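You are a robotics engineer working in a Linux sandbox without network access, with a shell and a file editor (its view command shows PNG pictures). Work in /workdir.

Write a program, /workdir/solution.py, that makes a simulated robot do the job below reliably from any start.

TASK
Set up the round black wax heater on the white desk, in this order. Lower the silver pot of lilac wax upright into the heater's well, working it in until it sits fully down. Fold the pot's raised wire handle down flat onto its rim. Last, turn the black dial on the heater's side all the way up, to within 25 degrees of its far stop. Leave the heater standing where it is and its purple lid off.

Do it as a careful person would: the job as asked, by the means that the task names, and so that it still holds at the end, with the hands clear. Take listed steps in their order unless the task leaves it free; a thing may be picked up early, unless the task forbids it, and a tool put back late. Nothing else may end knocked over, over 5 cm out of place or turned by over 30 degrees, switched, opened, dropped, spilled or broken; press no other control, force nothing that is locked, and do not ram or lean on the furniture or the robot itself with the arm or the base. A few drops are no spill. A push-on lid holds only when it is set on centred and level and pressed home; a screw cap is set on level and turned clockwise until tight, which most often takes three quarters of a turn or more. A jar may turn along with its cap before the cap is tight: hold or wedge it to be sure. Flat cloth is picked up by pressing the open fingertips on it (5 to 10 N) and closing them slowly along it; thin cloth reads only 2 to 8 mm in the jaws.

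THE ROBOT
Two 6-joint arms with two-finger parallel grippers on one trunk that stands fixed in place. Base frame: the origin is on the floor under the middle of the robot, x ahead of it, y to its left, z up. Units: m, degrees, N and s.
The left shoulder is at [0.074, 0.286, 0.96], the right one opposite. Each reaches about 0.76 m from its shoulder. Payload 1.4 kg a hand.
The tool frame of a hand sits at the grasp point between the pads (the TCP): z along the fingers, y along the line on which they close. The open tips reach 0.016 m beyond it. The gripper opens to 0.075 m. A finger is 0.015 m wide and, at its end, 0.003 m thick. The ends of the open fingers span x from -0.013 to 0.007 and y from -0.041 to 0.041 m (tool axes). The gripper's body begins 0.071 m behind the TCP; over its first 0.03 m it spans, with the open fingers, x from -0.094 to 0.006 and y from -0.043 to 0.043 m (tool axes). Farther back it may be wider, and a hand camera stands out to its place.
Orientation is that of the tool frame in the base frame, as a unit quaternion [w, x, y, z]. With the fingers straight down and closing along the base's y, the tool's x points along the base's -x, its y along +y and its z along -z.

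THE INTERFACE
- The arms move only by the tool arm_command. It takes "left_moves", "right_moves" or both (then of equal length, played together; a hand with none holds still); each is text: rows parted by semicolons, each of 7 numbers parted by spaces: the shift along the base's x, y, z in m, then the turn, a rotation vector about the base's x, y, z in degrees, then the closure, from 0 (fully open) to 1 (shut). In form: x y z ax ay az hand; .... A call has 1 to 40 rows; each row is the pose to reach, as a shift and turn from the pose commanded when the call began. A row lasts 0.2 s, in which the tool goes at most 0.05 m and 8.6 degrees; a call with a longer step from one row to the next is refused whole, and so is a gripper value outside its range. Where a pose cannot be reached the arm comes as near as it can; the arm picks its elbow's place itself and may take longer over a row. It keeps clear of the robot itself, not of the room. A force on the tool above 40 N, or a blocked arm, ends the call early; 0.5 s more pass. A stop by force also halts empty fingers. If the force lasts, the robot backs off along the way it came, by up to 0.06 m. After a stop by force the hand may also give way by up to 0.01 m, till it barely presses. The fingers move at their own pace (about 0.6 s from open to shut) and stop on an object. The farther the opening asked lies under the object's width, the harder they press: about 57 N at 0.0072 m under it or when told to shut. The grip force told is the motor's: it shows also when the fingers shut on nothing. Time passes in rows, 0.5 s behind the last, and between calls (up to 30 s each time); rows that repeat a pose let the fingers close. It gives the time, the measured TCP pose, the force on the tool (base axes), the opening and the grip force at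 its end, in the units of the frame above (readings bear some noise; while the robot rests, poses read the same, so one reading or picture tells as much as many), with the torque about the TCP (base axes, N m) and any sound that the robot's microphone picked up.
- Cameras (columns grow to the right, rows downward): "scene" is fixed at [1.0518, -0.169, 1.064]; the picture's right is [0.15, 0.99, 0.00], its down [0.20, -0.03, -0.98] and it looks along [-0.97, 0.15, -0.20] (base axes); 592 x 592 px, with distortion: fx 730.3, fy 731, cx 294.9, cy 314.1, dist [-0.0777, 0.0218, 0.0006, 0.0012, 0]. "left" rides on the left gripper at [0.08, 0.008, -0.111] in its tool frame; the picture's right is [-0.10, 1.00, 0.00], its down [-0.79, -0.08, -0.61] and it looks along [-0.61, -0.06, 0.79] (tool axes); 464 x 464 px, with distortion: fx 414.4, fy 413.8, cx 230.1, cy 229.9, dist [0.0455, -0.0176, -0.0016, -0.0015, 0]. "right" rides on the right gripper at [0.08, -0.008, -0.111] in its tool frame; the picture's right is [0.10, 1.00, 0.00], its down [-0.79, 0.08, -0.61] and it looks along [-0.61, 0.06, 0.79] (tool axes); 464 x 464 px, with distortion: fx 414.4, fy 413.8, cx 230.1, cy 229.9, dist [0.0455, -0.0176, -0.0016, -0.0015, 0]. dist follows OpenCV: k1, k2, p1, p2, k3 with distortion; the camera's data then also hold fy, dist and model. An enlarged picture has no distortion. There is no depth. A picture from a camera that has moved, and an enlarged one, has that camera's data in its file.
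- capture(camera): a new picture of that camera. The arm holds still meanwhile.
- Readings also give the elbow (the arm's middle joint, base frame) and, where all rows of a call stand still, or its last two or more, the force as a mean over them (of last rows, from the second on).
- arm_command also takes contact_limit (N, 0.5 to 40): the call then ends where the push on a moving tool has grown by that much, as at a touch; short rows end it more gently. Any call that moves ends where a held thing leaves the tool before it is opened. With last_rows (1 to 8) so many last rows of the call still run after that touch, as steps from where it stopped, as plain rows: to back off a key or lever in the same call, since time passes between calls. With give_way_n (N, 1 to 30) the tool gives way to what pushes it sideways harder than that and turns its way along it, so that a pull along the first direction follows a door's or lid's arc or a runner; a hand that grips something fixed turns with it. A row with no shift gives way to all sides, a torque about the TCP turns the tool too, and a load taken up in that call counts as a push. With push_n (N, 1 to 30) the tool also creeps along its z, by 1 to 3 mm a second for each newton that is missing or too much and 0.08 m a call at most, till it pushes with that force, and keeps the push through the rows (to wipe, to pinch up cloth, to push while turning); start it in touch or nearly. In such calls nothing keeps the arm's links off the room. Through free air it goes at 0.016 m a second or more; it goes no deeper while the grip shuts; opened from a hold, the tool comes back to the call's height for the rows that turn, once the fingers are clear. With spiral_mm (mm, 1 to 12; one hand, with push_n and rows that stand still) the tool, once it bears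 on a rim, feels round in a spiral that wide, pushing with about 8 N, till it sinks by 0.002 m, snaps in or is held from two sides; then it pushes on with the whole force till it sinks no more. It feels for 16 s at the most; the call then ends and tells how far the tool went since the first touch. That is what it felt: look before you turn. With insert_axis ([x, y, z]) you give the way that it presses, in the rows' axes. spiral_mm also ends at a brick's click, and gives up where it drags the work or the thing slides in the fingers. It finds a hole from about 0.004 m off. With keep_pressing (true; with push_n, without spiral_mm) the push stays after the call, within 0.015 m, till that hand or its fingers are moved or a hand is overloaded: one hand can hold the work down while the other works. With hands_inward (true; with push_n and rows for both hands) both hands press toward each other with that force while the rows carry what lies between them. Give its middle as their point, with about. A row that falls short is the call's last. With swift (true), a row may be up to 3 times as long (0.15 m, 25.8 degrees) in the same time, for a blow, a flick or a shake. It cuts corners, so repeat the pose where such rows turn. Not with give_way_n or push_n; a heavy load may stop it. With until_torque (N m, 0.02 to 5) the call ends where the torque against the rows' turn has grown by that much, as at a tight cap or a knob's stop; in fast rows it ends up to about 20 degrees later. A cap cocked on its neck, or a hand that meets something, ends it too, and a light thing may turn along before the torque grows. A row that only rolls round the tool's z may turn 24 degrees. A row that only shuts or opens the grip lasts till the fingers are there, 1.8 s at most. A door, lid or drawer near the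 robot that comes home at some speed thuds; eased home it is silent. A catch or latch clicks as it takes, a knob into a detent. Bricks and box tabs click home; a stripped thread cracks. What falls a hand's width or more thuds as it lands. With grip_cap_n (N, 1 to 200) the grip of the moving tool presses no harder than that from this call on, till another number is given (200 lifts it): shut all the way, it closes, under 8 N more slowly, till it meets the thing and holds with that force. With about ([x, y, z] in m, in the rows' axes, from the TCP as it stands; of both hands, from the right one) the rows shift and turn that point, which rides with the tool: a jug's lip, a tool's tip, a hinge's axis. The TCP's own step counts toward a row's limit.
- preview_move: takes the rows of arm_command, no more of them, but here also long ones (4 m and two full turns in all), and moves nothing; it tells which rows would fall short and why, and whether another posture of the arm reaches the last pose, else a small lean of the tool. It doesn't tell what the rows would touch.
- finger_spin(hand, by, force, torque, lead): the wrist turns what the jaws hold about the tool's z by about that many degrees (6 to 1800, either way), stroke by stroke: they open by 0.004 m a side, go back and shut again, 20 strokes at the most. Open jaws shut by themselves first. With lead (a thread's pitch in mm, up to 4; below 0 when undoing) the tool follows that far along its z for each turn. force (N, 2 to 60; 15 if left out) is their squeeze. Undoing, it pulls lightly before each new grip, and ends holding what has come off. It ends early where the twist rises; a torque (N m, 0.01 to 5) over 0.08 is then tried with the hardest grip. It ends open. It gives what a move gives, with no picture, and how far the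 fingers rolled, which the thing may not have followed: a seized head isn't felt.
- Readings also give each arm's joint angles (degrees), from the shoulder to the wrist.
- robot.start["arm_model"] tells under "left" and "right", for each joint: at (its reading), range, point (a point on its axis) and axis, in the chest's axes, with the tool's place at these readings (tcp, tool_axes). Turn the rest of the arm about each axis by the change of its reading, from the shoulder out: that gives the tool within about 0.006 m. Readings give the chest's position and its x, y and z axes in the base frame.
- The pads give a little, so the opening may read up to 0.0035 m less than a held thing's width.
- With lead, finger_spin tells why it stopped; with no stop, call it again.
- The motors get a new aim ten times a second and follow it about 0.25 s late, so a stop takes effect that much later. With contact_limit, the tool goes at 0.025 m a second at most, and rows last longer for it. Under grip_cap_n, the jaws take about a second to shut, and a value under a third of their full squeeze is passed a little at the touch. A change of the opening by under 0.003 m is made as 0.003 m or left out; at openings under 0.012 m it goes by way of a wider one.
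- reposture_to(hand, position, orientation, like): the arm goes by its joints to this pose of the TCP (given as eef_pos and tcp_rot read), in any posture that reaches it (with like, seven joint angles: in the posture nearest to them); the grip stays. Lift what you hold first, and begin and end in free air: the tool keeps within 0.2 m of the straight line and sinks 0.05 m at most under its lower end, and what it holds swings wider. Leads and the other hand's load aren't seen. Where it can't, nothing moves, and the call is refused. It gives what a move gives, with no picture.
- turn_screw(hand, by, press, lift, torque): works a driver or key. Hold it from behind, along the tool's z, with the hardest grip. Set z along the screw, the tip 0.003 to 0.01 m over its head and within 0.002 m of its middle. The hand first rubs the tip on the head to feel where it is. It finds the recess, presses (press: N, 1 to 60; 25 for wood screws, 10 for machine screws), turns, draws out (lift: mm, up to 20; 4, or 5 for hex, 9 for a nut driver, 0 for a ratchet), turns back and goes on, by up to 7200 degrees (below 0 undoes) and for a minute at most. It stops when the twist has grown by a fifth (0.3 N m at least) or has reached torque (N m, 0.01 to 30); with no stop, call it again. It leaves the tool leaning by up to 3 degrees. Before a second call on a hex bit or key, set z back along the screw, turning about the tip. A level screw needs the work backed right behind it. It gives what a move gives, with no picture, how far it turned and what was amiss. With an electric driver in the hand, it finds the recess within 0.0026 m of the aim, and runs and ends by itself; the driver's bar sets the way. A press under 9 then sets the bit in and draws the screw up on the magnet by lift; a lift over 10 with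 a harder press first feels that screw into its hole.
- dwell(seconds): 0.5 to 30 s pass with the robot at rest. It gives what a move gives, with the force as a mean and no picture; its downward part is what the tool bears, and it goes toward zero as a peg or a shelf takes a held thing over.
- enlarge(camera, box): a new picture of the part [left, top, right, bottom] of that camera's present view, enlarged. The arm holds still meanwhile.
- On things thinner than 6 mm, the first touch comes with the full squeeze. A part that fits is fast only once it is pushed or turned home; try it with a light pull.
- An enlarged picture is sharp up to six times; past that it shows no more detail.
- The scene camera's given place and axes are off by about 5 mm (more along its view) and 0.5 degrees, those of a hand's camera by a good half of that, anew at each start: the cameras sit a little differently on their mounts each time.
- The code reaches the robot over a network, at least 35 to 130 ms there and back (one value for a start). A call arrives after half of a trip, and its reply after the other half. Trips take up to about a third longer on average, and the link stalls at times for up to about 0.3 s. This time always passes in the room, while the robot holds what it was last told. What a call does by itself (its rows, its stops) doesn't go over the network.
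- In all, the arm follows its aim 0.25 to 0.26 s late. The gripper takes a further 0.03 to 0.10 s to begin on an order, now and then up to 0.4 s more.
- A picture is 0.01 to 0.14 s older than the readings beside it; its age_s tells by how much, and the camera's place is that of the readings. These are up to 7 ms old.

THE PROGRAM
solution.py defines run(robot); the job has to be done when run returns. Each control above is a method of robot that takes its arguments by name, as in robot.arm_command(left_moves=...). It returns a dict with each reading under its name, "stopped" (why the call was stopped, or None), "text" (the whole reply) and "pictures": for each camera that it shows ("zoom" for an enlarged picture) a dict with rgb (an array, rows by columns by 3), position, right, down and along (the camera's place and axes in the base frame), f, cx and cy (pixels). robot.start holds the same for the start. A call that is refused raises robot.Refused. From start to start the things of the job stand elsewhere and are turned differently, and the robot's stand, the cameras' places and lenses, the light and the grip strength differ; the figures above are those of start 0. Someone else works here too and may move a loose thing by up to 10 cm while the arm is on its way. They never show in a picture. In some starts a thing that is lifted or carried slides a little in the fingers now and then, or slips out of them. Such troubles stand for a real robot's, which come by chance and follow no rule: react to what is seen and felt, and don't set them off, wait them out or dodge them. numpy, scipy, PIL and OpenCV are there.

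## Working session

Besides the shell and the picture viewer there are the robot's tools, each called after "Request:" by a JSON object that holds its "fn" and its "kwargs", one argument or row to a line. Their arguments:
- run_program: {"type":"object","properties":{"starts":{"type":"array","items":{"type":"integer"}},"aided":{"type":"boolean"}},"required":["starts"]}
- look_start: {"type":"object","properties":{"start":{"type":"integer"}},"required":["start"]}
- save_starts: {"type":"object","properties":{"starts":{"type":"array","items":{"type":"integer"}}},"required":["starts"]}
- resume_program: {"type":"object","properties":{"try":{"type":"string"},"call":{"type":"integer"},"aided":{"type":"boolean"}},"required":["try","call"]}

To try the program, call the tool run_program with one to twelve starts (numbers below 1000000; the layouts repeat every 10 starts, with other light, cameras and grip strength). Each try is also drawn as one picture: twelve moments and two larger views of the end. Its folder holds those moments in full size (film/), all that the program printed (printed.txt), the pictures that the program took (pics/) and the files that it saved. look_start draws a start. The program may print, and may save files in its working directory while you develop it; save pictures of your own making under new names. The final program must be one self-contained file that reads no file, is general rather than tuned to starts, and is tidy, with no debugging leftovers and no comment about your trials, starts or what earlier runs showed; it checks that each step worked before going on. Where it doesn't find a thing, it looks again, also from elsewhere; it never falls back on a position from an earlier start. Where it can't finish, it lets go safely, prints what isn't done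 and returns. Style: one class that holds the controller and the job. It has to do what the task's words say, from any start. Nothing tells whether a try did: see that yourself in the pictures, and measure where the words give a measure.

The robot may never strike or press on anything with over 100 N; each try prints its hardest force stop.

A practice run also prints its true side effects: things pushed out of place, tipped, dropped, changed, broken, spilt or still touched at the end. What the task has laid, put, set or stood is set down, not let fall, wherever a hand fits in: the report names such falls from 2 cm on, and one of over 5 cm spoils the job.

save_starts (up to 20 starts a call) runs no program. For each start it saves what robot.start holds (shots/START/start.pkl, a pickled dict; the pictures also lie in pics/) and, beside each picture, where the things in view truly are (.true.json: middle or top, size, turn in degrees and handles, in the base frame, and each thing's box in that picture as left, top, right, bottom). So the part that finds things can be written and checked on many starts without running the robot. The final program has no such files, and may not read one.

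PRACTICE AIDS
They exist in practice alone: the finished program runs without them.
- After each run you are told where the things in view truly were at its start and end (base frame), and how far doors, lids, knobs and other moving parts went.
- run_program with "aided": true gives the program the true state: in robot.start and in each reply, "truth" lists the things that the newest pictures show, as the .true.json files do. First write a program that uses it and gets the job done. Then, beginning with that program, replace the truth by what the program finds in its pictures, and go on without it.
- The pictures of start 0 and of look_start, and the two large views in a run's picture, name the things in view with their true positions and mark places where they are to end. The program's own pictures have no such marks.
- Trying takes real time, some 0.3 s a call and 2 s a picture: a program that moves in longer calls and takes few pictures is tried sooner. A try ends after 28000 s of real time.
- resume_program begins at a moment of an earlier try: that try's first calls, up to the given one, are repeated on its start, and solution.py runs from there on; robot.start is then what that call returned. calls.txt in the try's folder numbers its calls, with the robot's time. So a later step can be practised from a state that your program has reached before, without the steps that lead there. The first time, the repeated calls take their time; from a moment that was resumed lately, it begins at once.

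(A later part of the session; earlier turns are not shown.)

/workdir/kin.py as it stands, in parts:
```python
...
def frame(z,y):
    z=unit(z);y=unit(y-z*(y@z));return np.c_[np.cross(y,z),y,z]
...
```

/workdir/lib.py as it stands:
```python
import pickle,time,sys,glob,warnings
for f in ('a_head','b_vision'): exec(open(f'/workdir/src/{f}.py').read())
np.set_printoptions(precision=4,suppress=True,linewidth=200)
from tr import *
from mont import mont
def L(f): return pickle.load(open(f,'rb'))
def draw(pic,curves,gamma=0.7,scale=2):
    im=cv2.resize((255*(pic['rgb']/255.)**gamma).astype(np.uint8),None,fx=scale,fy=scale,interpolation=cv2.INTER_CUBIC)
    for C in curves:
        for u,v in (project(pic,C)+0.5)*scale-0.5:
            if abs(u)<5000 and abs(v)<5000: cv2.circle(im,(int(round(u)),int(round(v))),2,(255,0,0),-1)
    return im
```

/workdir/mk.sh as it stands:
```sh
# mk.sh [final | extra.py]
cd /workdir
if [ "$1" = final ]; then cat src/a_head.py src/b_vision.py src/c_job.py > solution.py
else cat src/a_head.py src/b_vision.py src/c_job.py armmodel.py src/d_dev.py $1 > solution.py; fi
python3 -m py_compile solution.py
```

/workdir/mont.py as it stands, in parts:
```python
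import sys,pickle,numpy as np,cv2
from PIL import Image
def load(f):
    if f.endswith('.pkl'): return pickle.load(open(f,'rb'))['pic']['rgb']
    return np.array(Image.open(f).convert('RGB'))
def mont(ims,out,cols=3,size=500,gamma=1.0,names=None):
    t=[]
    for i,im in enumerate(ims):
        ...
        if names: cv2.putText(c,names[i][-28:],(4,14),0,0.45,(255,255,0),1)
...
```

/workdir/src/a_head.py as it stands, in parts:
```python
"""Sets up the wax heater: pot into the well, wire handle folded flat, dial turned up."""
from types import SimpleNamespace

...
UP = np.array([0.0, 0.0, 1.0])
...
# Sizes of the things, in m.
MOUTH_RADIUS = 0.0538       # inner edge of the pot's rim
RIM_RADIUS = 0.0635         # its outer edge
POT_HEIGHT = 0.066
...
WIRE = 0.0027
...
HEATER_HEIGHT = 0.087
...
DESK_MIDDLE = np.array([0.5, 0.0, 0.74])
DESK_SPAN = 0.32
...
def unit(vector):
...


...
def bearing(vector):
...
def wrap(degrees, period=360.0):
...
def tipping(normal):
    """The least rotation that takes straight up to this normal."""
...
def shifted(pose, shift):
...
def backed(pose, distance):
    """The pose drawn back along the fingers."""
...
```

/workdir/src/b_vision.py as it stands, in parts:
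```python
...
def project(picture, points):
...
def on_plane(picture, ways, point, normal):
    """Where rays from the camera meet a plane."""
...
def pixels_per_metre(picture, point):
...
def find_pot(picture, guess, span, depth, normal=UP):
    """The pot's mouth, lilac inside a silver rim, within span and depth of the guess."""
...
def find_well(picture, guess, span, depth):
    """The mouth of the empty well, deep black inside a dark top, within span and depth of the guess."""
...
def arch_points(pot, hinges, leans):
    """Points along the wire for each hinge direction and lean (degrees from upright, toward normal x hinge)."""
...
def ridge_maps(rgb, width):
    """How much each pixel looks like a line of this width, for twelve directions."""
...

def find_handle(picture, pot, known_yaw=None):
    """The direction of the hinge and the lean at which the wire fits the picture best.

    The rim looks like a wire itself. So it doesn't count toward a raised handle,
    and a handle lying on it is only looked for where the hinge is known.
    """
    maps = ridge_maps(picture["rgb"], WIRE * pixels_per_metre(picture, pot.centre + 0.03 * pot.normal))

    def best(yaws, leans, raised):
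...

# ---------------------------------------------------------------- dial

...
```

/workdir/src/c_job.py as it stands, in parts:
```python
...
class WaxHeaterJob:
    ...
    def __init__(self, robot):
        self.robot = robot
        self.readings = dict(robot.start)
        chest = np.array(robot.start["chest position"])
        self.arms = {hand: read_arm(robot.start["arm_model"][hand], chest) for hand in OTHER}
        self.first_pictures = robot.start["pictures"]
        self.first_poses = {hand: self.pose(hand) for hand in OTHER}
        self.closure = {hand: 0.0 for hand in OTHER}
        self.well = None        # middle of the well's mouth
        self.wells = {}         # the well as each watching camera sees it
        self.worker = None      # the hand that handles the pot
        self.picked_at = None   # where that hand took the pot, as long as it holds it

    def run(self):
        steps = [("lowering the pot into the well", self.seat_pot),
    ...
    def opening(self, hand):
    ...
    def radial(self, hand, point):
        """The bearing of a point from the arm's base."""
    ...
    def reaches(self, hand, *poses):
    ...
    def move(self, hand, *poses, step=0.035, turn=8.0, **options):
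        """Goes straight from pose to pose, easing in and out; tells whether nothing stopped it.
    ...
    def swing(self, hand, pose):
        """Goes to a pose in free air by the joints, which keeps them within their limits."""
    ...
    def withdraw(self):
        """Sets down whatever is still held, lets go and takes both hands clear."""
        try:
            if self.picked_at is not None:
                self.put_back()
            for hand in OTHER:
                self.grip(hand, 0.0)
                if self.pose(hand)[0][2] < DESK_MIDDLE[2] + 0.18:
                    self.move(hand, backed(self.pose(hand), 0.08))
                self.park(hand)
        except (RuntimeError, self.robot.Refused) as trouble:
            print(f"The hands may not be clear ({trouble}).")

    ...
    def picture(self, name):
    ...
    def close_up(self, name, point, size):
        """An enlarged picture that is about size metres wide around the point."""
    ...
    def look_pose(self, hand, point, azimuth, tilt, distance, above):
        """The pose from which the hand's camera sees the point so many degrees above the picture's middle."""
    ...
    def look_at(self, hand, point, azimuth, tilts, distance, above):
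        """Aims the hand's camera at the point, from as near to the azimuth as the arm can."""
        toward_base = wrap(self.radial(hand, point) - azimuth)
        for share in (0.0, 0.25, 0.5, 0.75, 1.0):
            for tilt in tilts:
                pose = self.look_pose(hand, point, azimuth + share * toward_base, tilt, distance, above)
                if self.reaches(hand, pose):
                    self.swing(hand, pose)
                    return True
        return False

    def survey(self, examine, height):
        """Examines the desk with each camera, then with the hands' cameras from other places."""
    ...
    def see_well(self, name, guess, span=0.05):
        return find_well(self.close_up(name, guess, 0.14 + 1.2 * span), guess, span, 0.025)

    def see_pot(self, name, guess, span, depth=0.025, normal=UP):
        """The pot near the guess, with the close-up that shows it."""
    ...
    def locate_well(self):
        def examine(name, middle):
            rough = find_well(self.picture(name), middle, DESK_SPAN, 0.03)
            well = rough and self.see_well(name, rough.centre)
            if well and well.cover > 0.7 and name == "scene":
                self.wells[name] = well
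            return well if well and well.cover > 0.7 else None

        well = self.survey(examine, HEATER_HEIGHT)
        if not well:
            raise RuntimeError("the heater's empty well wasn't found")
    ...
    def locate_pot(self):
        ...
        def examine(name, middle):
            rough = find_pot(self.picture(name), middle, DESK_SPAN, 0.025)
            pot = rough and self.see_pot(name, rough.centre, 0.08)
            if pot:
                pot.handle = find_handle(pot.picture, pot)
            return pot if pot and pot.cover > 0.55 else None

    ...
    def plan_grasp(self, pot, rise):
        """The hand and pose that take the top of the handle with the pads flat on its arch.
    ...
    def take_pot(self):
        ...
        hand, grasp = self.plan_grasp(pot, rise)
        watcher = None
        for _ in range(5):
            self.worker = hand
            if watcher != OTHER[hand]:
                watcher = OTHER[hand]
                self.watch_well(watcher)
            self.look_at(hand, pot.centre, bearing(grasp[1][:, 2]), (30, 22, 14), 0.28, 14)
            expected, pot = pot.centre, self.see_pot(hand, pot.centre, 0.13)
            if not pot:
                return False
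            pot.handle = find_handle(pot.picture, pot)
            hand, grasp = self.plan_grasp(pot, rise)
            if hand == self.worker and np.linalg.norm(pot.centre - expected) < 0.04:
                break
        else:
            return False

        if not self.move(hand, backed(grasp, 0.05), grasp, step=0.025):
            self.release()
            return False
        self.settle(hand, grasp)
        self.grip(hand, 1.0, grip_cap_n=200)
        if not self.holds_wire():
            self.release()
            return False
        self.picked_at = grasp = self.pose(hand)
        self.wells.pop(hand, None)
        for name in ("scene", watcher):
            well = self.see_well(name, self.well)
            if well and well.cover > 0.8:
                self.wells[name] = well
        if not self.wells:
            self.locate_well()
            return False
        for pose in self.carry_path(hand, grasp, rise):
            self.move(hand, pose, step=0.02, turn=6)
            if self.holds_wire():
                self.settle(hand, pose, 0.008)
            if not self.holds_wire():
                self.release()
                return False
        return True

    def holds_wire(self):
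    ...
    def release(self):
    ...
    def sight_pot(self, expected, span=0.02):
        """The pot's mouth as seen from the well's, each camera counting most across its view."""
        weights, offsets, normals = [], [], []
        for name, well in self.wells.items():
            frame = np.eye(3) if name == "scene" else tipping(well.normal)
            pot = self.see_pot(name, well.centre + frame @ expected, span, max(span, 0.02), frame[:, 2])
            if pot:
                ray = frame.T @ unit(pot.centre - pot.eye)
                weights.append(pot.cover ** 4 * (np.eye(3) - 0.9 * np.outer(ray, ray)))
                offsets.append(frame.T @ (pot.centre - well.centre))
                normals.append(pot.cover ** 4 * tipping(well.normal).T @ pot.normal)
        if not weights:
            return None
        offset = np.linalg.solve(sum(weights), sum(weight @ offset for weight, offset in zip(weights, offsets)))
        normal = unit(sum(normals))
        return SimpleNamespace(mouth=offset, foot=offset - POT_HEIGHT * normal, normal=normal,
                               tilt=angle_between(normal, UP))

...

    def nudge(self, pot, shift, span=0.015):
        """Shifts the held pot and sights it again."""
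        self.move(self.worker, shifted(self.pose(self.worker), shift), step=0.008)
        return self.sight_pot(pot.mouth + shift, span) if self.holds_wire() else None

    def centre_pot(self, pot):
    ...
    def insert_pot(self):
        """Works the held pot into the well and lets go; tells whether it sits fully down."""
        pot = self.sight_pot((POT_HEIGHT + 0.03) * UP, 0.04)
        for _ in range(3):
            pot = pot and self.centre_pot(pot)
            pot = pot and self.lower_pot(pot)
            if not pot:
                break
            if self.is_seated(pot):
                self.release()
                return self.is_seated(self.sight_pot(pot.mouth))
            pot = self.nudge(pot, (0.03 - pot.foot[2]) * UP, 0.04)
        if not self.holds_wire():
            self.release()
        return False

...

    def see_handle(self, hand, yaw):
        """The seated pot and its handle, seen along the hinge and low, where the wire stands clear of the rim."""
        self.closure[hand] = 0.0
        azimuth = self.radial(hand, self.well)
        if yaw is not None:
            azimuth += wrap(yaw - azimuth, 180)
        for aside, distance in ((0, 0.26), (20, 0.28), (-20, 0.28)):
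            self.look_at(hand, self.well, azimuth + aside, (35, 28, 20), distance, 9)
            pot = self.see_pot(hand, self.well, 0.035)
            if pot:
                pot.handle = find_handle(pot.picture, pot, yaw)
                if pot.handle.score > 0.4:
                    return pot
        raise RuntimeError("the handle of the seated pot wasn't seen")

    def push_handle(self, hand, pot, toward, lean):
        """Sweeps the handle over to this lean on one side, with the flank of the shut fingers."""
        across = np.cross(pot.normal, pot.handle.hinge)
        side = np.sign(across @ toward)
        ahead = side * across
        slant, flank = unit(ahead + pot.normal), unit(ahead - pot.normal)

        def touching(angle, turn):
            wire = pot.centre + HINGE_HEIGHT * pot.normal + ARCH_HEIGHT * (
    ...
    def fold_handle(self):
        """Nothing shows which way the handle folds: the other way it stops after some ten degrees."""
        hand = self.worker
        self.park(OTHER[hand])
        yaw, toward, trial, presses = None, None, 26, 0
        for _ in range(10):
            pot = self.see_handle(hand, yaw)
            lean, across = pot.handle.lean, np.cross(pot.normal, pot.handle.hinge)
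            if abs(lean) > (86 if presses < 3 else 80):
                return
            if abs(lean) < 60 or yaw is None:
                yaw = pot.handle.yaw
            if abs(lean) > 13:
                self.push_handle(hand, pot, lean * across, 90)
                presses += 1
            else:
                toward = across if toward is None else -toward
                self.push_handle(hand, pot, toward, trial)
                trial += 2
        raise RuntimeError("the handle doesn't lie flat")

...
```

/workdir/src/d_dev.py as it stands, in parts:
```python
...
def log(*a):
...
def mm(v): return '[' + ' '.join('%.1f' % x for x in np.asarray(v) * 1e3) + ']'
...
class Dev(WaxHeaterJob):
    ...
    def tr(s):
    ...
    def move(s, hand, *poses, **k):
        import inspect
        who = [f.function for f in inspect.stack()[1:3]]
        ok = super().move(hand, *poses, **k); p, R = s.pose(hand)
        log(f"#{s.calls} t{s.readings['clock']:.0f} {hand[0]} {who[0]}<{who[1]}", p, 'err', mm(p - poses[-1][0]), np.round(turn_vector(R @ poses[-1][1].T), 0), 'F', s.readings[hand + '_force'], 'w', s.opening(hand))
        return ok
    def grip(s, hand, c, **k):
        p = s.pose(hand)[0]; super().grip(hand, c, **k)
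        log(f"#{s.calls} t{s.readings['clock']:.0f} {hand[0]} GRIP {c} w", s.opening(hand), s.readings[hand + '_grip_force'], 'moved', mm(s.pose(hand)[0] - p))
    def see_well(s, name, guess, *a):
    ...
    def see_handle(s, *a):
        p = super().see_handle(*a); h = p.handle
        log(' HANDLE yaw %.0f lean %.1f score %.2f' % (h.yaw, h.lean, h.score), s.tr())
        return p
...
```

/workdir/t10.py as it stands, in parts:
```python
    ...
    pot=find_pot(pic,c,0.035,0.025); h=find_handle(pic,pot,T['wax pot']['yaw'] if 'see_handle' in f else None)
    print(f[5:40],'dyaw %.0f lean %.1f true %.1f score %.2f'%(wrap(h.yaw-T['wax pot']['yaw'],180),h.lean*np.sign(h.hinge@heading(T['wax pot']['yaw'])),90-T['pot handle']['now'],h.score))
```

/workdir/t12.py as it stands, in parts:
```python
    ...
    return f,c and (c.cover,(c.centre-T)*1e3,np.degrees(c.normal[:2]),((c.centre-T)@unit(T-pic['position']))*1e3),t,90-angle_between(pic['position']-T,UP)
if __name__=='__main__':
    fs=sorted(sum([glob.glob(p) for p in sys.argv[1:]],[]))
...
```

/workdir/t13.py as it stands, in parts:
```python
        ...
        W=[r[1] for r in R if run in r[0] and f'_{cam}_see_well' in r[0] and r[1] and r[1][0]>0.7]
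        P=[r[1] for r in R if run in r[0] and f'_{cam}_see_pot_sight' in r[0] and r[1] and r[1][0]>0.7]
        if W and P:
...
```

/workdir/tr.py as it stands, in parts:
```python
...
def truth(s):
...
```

View /workdir/view/m.png

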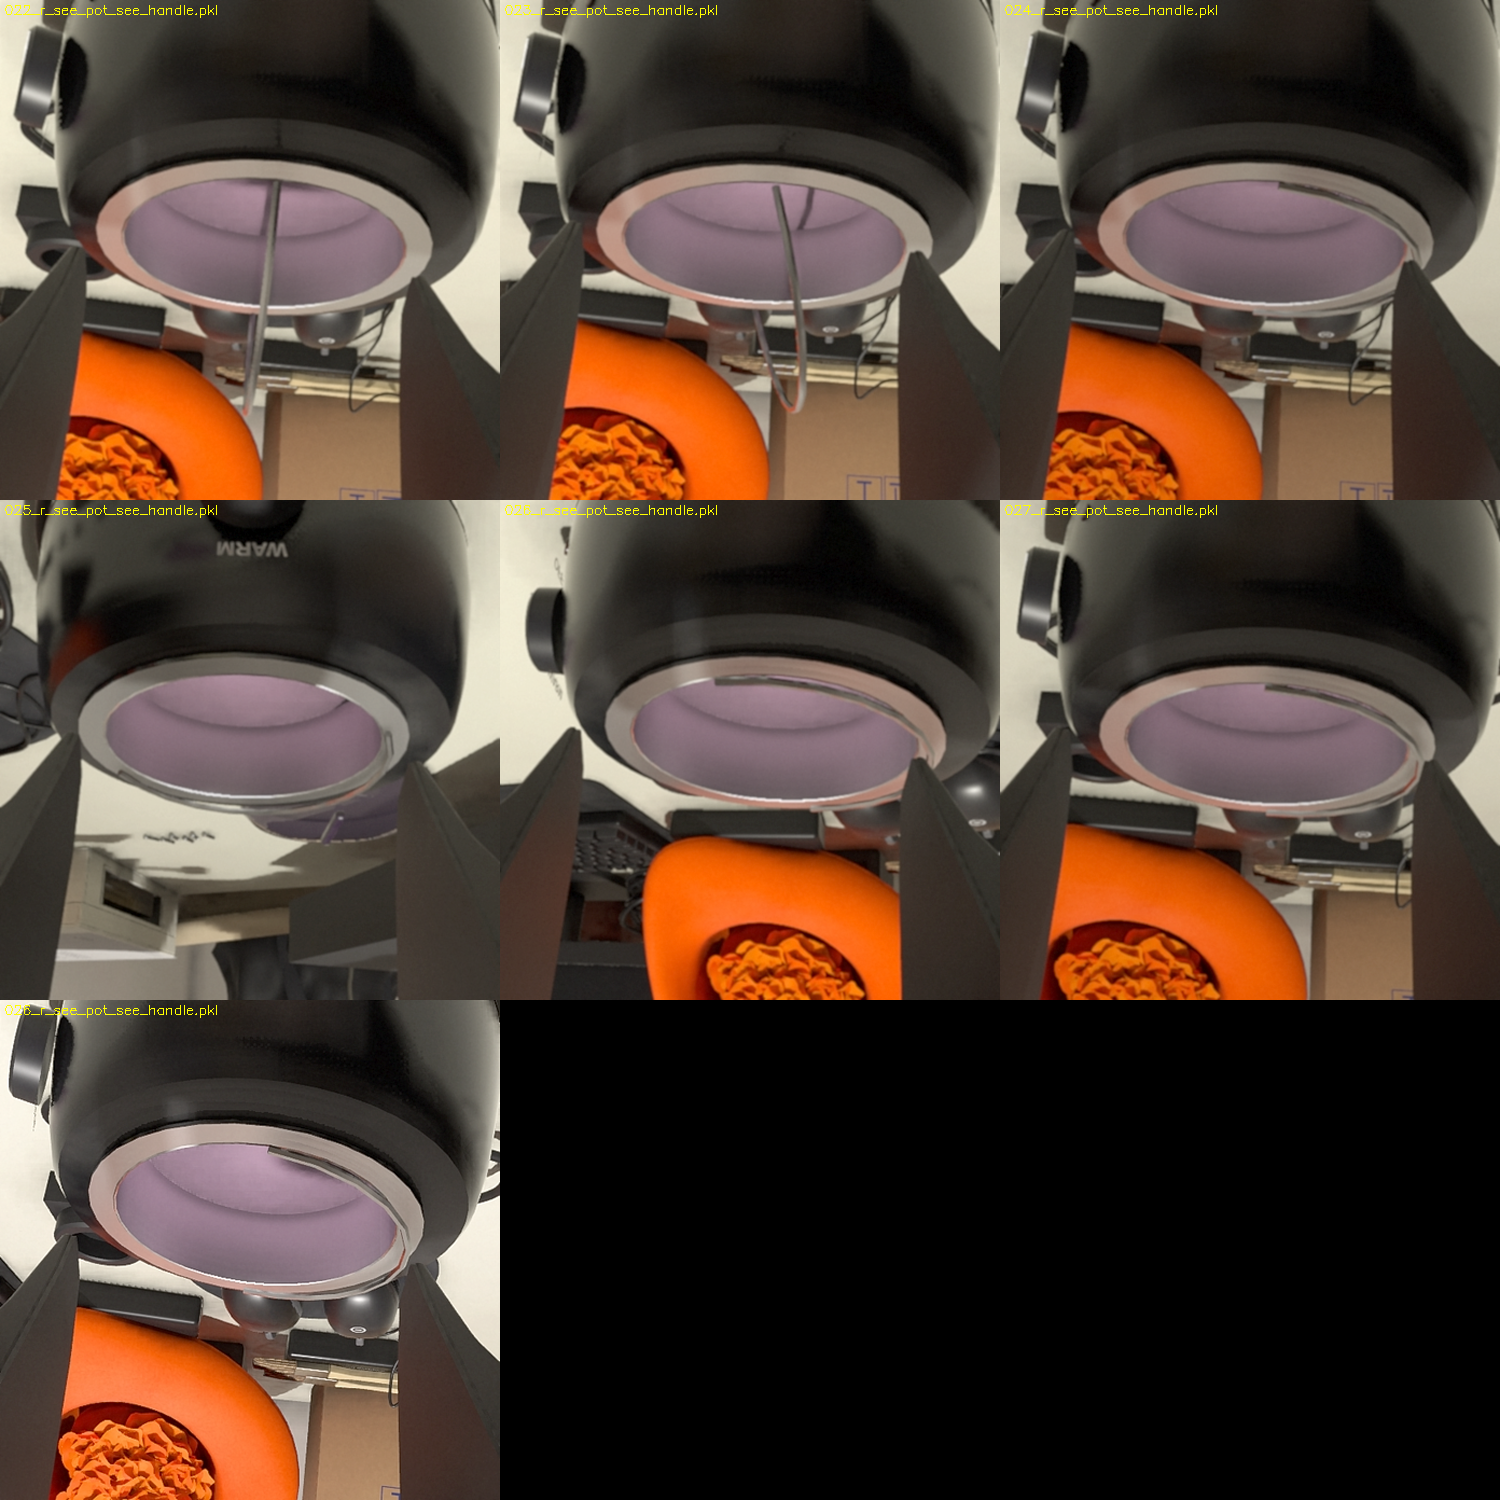

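```bash
cd /workdir && sed -i 's/MOUTH_RADIUS = 0.0538/MOUTH_RADIUS = 0.0537/' src/a_head.py && python3 - <<'E'
s=open('src/b_vision.py').read()
a=s.index('def find_handle'); b=s.index('# ---------------------------------------------------------------- dial')
new='''def find_handle(picture, pot, yaw=None):
    """The direction of the hinge and the lean at which the wire fits the picture best.

    The rim looks like a wire itself. So it doesn't count toward a raised handle,
    and a low handle is only looked for where the hinge's yaw is about known.
    """
    maps = ridge_maps(picture["rgb"], WIRE * pixels_per_metre(picture, pot.centre + 0.03 * pot.normal))

    def best(yaws, leans):
        yaws, leans = np.meshgrid(yaws, leans, indexing="ij")
        hinges = np.stack([np.cos(np.radians(yaws)), np.sin(np.radians(yaws)), 0 * yaws], -1)
        hinges = hinges @ tipping(pot.normal).T
        points = arch_points(pot, hinges, leans)
        pixels = project(picture, points)
        tangent = np.gradient(pixels, axis=-2)
        direction = np.round(np.degrees(np.arctan2(tangent[..., 1], tangent[..., 0])) / 15).astype(int) % 12
        cells = np.round(pixels).astype(int)
        inside = np.clip(cells, 0, np.array(maps.shape[:0:-1]) - 1)
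        score = np.where((cells == inside).all(-1), maps[direction, inside[..., 1], inside[..., 0]], 0.12)
        behind = np.linalg.norm(on_plane(picture, points - pot.eye, pot.centre, pot.normal) - pot.centre, axis=-1)
        on_rim = (behind > MOUTH_RADIUS - 0.002) & (behind < RIM_RADIUS + 0.002)
        score = np.where(on_rim & (np.abs(leans) < 72)[..., None], 0.25, score).mean(-1)
        at = np.unravel_index(score.argmax(), score.shape)
        return SimpleNamespace(yaw=yaws[at], lean=leans[at], hinge=hinges[at], score=score[at])

    if yaw is None:
        rough = best(np.arange(0, 180, 1.5), np.arange(-36, 37, 1.5))
    else:
        rough = best(yaw + np.arange(-7, 8.0), np.arange(-92, 93.0))
    fine = np.arange(-1.5, 1.6, 0.5)
    return best(rough.yaw + fine, rough.lean + fine)


'''
s=s[:a]+new+s[b:]
open('src/b_vision.py','w').write(s)
E
cat > t14.py <<'E'
from lib import *
import os
from multiprocessing import Pool
warnings.simplefilter('ignore'); cv2.setNumThreads(1)
def one(f):
    d=L(f); pic=d['pic']; tr=d['truth']
    if 'wax pot' not in tr or 'pot handle' not in tr: return None
    T=np.array(tr['wax pot']['centre'])+[0,0,.033]
    pot=find_pot(pic,T,0.05,0.04)
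    if not pot: return f,'no pot'
    yaw=tr['wax pot']['yaw']; h=tr['pot handle']['now']
    known='see_handle' in f
    H=find_handle(pic,pot,yaw if known else None)
    dy=wrap(H.yaw-yaw,180); dl=abs(H.lean)-abs(90-h)
    bad=abs(dy)>9 or abs(dl)>6
    return f,('BAD ' if bad else '')+'cov %.2f dyaw %.1f lean %.1f true %.1f score %.2f'%(pot.cover,dy,H.lean,90-h,H.score)
if __name__=='__main__':
    fs=sorted(sum([glob.glob(p) for p in sys.argv[1:]],[]))
    with Pool(2) as p: R=[r for r in p.map(one,fs,4) if r]
    for r in R: print(r[0][5:].replace('see_pot_','').replace('.pkl',''),r[1])
E
python3 t14.py 'runs/00[789]*/*see_pot_see_handle*.pkl' 'runs/00[789]*/*see_pot_take*.pkl' | grep -v start26
```

```text
007_start1/005_r_take_pot cov 0.91 dyaw 1.0 lean 0.0 true 0.0 score 0.60
007_start1/022_r_see_handle cov 0.92 dyaw 1.5 lean -2.5 true -2.5 score 0.62
007_start1/023_r_see_handle cov 0.96 dyaw 0.5 lean -9.5 true -10.0 score 0.59
007_start1/024_r_see_handle cov 0.93 dyaw 2.0 lean 23.0 true 22.9 score 0.64
007_start1/025_r_see_handle BAD cov 0.94 dyaw -4.5 lean 77.0 true 88.0 score 0.48
007_start1/026_r_see_handle BAD cov 0.91 dyaw 6.5 lean 79.0 true 88.0 score 0.50
007_start1/027_r_see_handle BAD cov 0.89 dyaw 8.5 lean 80.5 true 88.6 score 0.50
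007_start1/028_r_see_handle BAD cov 0.93 dyaw 1.0 lean 78.0 true 88.6 score 0.50
007_start1/029_r_see_handle BAD cov 0.92 dyaw 7.0 lean 80.0 true 88.7 score 0.50
007_start1/030_r_see_handle BAD cov 0.92 dyaw 7.0 lean 80.0 true 88.7 score 0.51
007_start1/031_r_see_handle BAD cov 0.91 dyaw 7.0 lean 80.0 true 88.7 score 0.51
007_start8/005_r_take_pot cov 0.86 dyaw 1.0 lean -0.5 true 0.0 score 0.71
007_start8/022_r_see_handle cov 0.96 dyaw 1.5 lean 1.5 true 1.5 score 0.73
007_start8/023_r_see_handle cov 0.97 dyaw 0.5 lean 14.0 true 14.1 score 0.68
007_start8/024_r_see_handle cov 0.96 dyaw 2.5 lean -9.0 true -10.0 score 0.54
007_start8/025_r_see_handle cov 0.96 dyaw 0.0 lean 25.5 true 25.3 score 0.70
007_start8/026_r_see_handle cov 0.85 dyaw -5.5 lean 77.5 true 83.1 score 0.50
007_start8/027_r_see_handle cov 0.86 dyaw -8.5 lean 77.5 true 83.1 score 0.47
007_start8/028_r_see_handle cov 0.93 dyaw -8.0 lean 82.5 true 88.5 score 0.54
007_start8/029_r_see_handle BAD cov 0.92 dyaw -8.5 lean 81.5 true 88.5 score 0.54
007_start8/030_r_see_handle BAD cov 0.93 dyaw -7.5 lean 82.0 true 88.5 score 0.54
007_start8/031_r_see_handle cov 0.93 dyaw -8.5 lean 82.5 true 88.5 score 0.54
008_start10/005_r_take_pot cov 0.86 dyaw 1.5 lean 0.0 true 0.0 score 0.63
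008_start10/020_r_see_handle cov 0.91 dyaw 1.5 lean -4.0 true -0.8 score 0.51
008_start10/021_r_see_handle cov 0.78 dyaw 0.5 lean -9.5 true -10.0 score 0.57
008_start10/022_r_see_handle cov 0.82 dyaw 0.0 lean -9.0 true -10.0 score 0.60
008_start10/023_r_see_handle cov 0.74 dyaw -0.5 lean -9.5 true -10.0 score 0.60
008_start10/024_r_see_handle cov 0.77 dyaw 0.0 lean -9.0 true -10.0 score 0.59
008_start10/025_r_see_handle cov 0.78 dyaw -0.5 lean -9.0 true -10.0 score 0.57
008_start10/026_r_see_handle cov 0.81 dyaw -0.5 lean -9.5 true -10.0 score 0.59
008_start10/027_r_see_handle cov 0.76 dyaw 0.5 lean -9.5 true -10.0 score 0.59
008_start10/028_r_see_handle cov 0.77 dyaw 0.5 lean -9.5 true -10.0 score 0.60
008_start10/029_r_see_handle cov 0.78 dyaw -0.5 lean -9.5 true -10.0 score 0.58
008_start4/005_l_take_pot cov 0.52 dyaw -2.5 lean 2.0 true 0.0 score 0.46
008_start4/024_l_see_handle cov 0.90 dyaw -2.0 lean 1.5 true 2.3 score 0.61
008_start4/025_l_see_handle cov 0.88 dyaw -3.5 lean -11.0 true -10.0 score 0.62
008_start4/026_l_see_handle cov 0.89 dyaw -2.0 lean 25.5 true 26.3 score 0.64
008_start4/027_l_see_handle cov 0.92 dyaw 6.0 lean 93.0 true 90.0 score 0.65
009_start20/005_r_take_pot cov 0.83 dyaw 2.0 lean 0.5 true 0.0 score 0.55
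009_start20/022_r_see_handle cov 0.93 dyaw 0.5 lean -1.0 true -1.3 score 0.55
009_start20/023_r_see_handle cov 0.94 dyaw 0.5 lean -9.5 true -10.0 score 0.59
009_start20/024_r_see_handle cov 0.93 dyaw 1.0 lean 31.0 true 30.9 score 0.73
009_start20/025_r_see_handle cov 0.87 dyaw 3.5 lean 93.0 true 90.0 score 0.55
009_start22/005_r_take_pot cov 0.88 dyaw 1.5 lean -0.5 true 0.0 score 0.74
009_start22/036_r_see_handle cov 0.86 dyaw 1.5 lean 1.5 true 0.3 score 0.53
009_start22/037_r_see_handle cov 0.86 dyaw 1.0 lean -9.0 true -10.0 score 0.57
009_start22/038_r_see_handle cov 0.86 dyaw 1.5 lean 16.0 true 15.7 score 0.66
009_start22/039_r_see_handle cov 0.84 dyaw -7.5 lean 89.5 true 89.0 score 0.61
009_start23/005_r_take_pot cov 0.88 dyaw 2.0 lean 0.5 true 0.0 score 0.67
009_start23/022_r_see_handle cov 0.89 dyaw 0.5 lean -3.5 true -1.9 score 0.47
009_start23/023_r_see_handle cov 0.88 dyaw 1.0 lean 14.5 true 15.1 score 0.59
009_start23/024_r_see_handle cov 0.85 dyaw 8.5 lean 87.5 true 86.8 score 0.44
009_start23/025_r_see_handle cov 0.85 dyaw -7.0 lean 90.0 true 86.8 score 0.57
009_start23/026_r_see_handle cov 0.68 dyaw 8.5 lean 90.0 true 86.8 score 0.47
009_start23/027_r_see_handle cov 0.71 dyaw -0.5 lean 85.0 true 86.8 score 0.40
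009_start25/005_l_take_pot cov 0.98 dyaw -2.0 lean 2.5 true 0.0 score 0.56
009_start25/015_l_take_pot cov 0.98 dyaw -2.0 lean 1.0 true 0.1 score 0.53
009_start25/027_l_take_pot cov 0.99 dyaw -1.5 lean -4.0 true 4.6 score 0.55
009_start25/035_l_take_pot cov 0.95 dyaw -2.0 lean -5.5 true 6.8 score 0.64
009_start25/041_l_take_pot cov 0.96 dyaw -2.0 lean -3.5 true 4.0 score 0.65
009_start27/005_r_take_pot cov 0.82 dyaw -3.0 lean -1.0 true 0.0 score 0.75
009_start27/022_r_see_handle cov 0.88 dyaw -1.0 lean -4.5 true -6.0 score 0.57
009_start27/023_r_see_handle cov 0.88 dyaw -3.5 lean -6.0 true -6.0 score 0.55
009_start27/024_r_see_handle cov 0.54 dyaw -3.0 lean -6.0 true -6.0 score 0.73
009_start29/005_r_take_pot cov 0.96 dyaw -1.0 lean -0.5 true 0.0 score 0.74
009_start29/022_r_see_handle cov 0.91 dyaw 1.5 lean -1.5 true -2.4 score 0.62
009_start29/023_r_see_handle cov 0.91 dyaw -1.5 lean 12.0 true 12.8 score 0.58
009_start29/024_r_see_handle cov 0.86 dyaw -1.5 lean -10.0 true -10.0 score 0.66
009_start29/025_r_see_handle cov 0.92 dyaw -1.0 lean 20.0 true 20.7 score 0.68
009_start29/026_r_see_handle cov 0.91 dyaw 6.0 lean 86.0 true 85.3 score 0.54
```

```bash
cd /workdir && python3 - <<'E'
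s=open('src/c_job.py').read()
def rep(a,b,n=1):
    global s
    assert s.count(a)==n,(a,s.count(a))
    s=s.replace(a,b)
rep('''        self.picked_at = None   # where that hand took the pot, as long as it holds it
''','''        self.picked_at = None   # where that hand took the pot, as long as it holds it
        self.hinge_yaw = None   # direction of the handle's hinge once the pot is in the well
''')
rep('''        for share in (0.0, 0.25, 0.5, 0.75, 1.0):
            for tilt in tilts:
                pose = self.look_pose(hand, point, azimuth + share * toward_base, tilt, distance, above)
                if self.reaches(hand, pose):
                    self.swing(hand, pose)
                    return True
        return False
''','''        for share, farther, tilt in product((0.0, 0.25, 0.5, 0.75, 1.0), (0.0, 0.04, 0.08), tilts):
            pose = self.look_pose(hand, point, azimuth + share * toward_base, tilt, distance + farther, above)
            if self.reaches(hand, pose):
                self.swing(hand, pose)
                return True
        return False
''')
rep('''                if self.pose(hand)[0][2] < DESK_MIDDLE[2] + 0.18:
                    self.move(hand, backed(self.pose(hand), 0.08))
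''','''                clear = backed(self.pose(hand), 0.08)
                if self.pose(hand)[0][2] < DESK_MIDDLE[2] + 0.18 and self.reaches(hand, clear):
                    self.move(hand, clear)
''')
rep('''        return find_well(self.close_up(name, guess, 0.14 + 1.2 * span), guess, span, 0.025)

    def see_pot(self, name, guess, span, depth=0.025, normal=UP):''','''        """The empty well near the guess. The scene camera is too far off to place a half-hidden one."""
        well = find_well(self.close_up(name, guess, 0.14 + 1.2 * span), guess, span, 0.04)
        return well if well and well.cover > (0.8 if name == "scene" else 0.6) else None

    def see_pot(self, name, guess, span=0.05, depth=0.04, normal=UP):''')
rep('''            rough = find_well(self.picture(name), middle, DESK_SPAN, 0.03)
            well = rough and self.see_well(name, rough.centre)
            if well and well.cover > 0.7 and name == "scene":
                self.wells[name] = well
            return well if well and well.cover > 0.7 else None

        well = self.survey(examine, HEATER_HEIGHT)
''','''            rough = find_well(self.picture(name), middle, DESK_SPAN, 0.04)
            well = rough and self.see_well(name, rough.centre)
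            if well and name == "scene":
                self.wells[name] = well
            return well

        self.wells = {}
        well = self.survey(examine, HEATER_HEIGHT)
''')
rep('''middle, DESK_SPAN, 0.025)''','''middle, DESK_SPAN, 0.035)''')
rep('''            expected, pot = pot.centre, self.see_pot(hand, pot.centre, 0.13)
            if not pot:
                return False
            pot.handle = find_handle(pot.picture, pot)
            hand, grasp = self.plan_grasp(pot, rise)
            if hand == self.worker and np.linalg.norm(pot.centre - expected) < 0.04:
                break
''','''            expected, pot = pot, self.see_pot(hand, pot.centre, 0.13)
            if not pot:
                return False
            pot.handle = find_handle(pot.picture, pot)
            hand, grasp = self.plan_grasp(pot, rise)
            if (hand == self.worker and np.linalg.norm(pot.centre - expected.centre) < 0.04
                    and abs(wrap(pot.handle.yaw - expected.handle.yaw, 180)) < 15):
                break
''')
rep('''        self.wells.pop(hand, None)
        for name in ("scene", watcher):
            well = self.see_well(name, self.well)
            if well and well.cover > 0.8:
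                self.wells[name] = well
        if not self.wells:
            self.locate_well()
            return False
''','''        well = self.see_well(watcher, self.well)
        if not well:
            self.release()
            self.locate_well()
            return False
        self.wells = {watcher: well, **{name: seen for name, seen in self.wells.items() if name == "scene"}}
''')
rep('''        """The pot's mouth as seen from the well's, each camera counting most across its view."""
''','''        """The pot's mouth as seen from the well's.

        Each camera counts most across its view, and only where it agrees with the first one.
        """
''')
rep('''            if pot:
                ray = frame.T @ unit(pot.centre - pot.eye)
''','''            if pot and all(np.linalg.norm(frame.T @ (pot.centre - well.centre) - other) < 0.008 for other in offsets):
                ray = frame.T @ unit(pot.centre - pot.eye)
''')
rep('''    def nudge(self, pot, shift, span=0.015):
        """Shifts the held pot and sights it again."""
        self.move(self.worker, shifted(self.pose(self.worker), shift), step=0.008)
        return self.sight_pot(pot.mouth + shift, span) if self.holds_wire() else None
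''','''    def nudge(self, pot, shift):
        """Shifts the held pot and sights it again."""
        self.move(self.worker, shifted(self.pose(self.worker), shift), step=0.008)
        return self.holds_wire() and (self.sight_pot(pot.mouth + shift) or self.sight_pot(pot.mouth, 0.05))
''')
rep('''self.nudge(pot, (0.03 - pot.foot[2]) * UP, 0.04)''','''self.nudge(pot, (0.03 - pot.foot[2]) * UP)''')
rep('''        pot = self.sight_pot((POT_HEIGHT + 0.03) * UP, 0.04)
''','''        self.hinge_yaw = bearing(np.cross(self.pose(self.worker)[1][:, 1], UP))
        pot = self.sight_pot((POT_HEIGHT + 0.03) * UP, 0.05)
''')
a=s.index('    def see_handle'); b=s.index('    def push_handle')
s=s[:a]+'''    def see_handle(self, hand):
        """The seated pot and its handle, seen low and along the hinge, where the wire is clear of the rim."""
        self.closure[hand] = 0.0
        azimuth, views = self.radial(hand, self.well), []
        if self.hinge_yaw is not None:
            azimuth += wrap(self.hinge_yaw - azimuth, 180)
        for aside in (0, 20, -20):
            self.look_at(hand, self.well, azimuth + aside, (42, 35, 28, 20), 0.26, 15)
            pot = self.see_pot(hand, self.well)
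            if pot:
                pot.handle = find_handle(pot.picture, pot, self.hinge_yaw)
                views.append(pot)
                if pot.handle.score > 0.42:
                    break
        if not views:
            raise RuntimeError("the seated pot wasn't seen")
        return max(views, key=lambda view: view.handle.score)

'''+s[b:]
rep('''        yaw, toward, trial, presses = None, None, 26, 0
        for _ in range(10):
            pot = self.see_handle(hand, yaw)
''','''        toward, trial, presses = None, 26, 0
        for _ in range(10):
            pot = self.see_handle(hand)
''')
rep('''            if abs(lean) > (86 if presses < 3 else 80):
                return
            if abs(lean) < 60 or yaw is None:
                yaw = pot.handle.yaw
''','''            if abs(lean) > (86 if presses < 3 else 80):
                return
            if abs(lean) < 45:
                self.hinge_yaw = pot.handle.yaw
''')
rep('''self.see_pot(hand, self.well, 0.035)''','''self.see_pot(hand, self.well)''')
open('src/c_job.py','w').write(s)
h=open('src/a_head.py').read().replace('from types import','from itertools import product\nfrom types import')
open('src/a_head.py','w').write(h)
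d=open('src/d_dev.py').read()
d=d.replace("""'moved', mm(s.pose(hand)[0] - p))""","""'moved', mm(s.pose(hand)[0] - p), s.tr() if 'dial' in [f.function for f in __import__('inspect').stack()[1:2]][0] else '')""")
d=d.replace("""'w', s.opening(hand))
        return ok""","""'w', s.opening(hand), s.truth.get('wax heater', {}).get('centre', [])[:2] if who[0] == 'turn_dial' else '')
        return ok""")
d=d.replace("""        p = super().see_handle(*a); h = p.handle
        log(' HANDLE yaw %.0f lean %.1f score %.2f' % (h.yaw, h.lean, h.score), s.tr())""","""        y = s.hinge_yaw; p = super().see_handle(*a); h = p.handle
        log(' HANDLE prior %.0f yaw %.0f lean %.1f score %.2f' % (y or 0, h.yaw, h.lean, h.score), s.tr())""")
open('src/d_dev.py','w').write(d)
E
sh mk.sh
```

```text
(no output)
```

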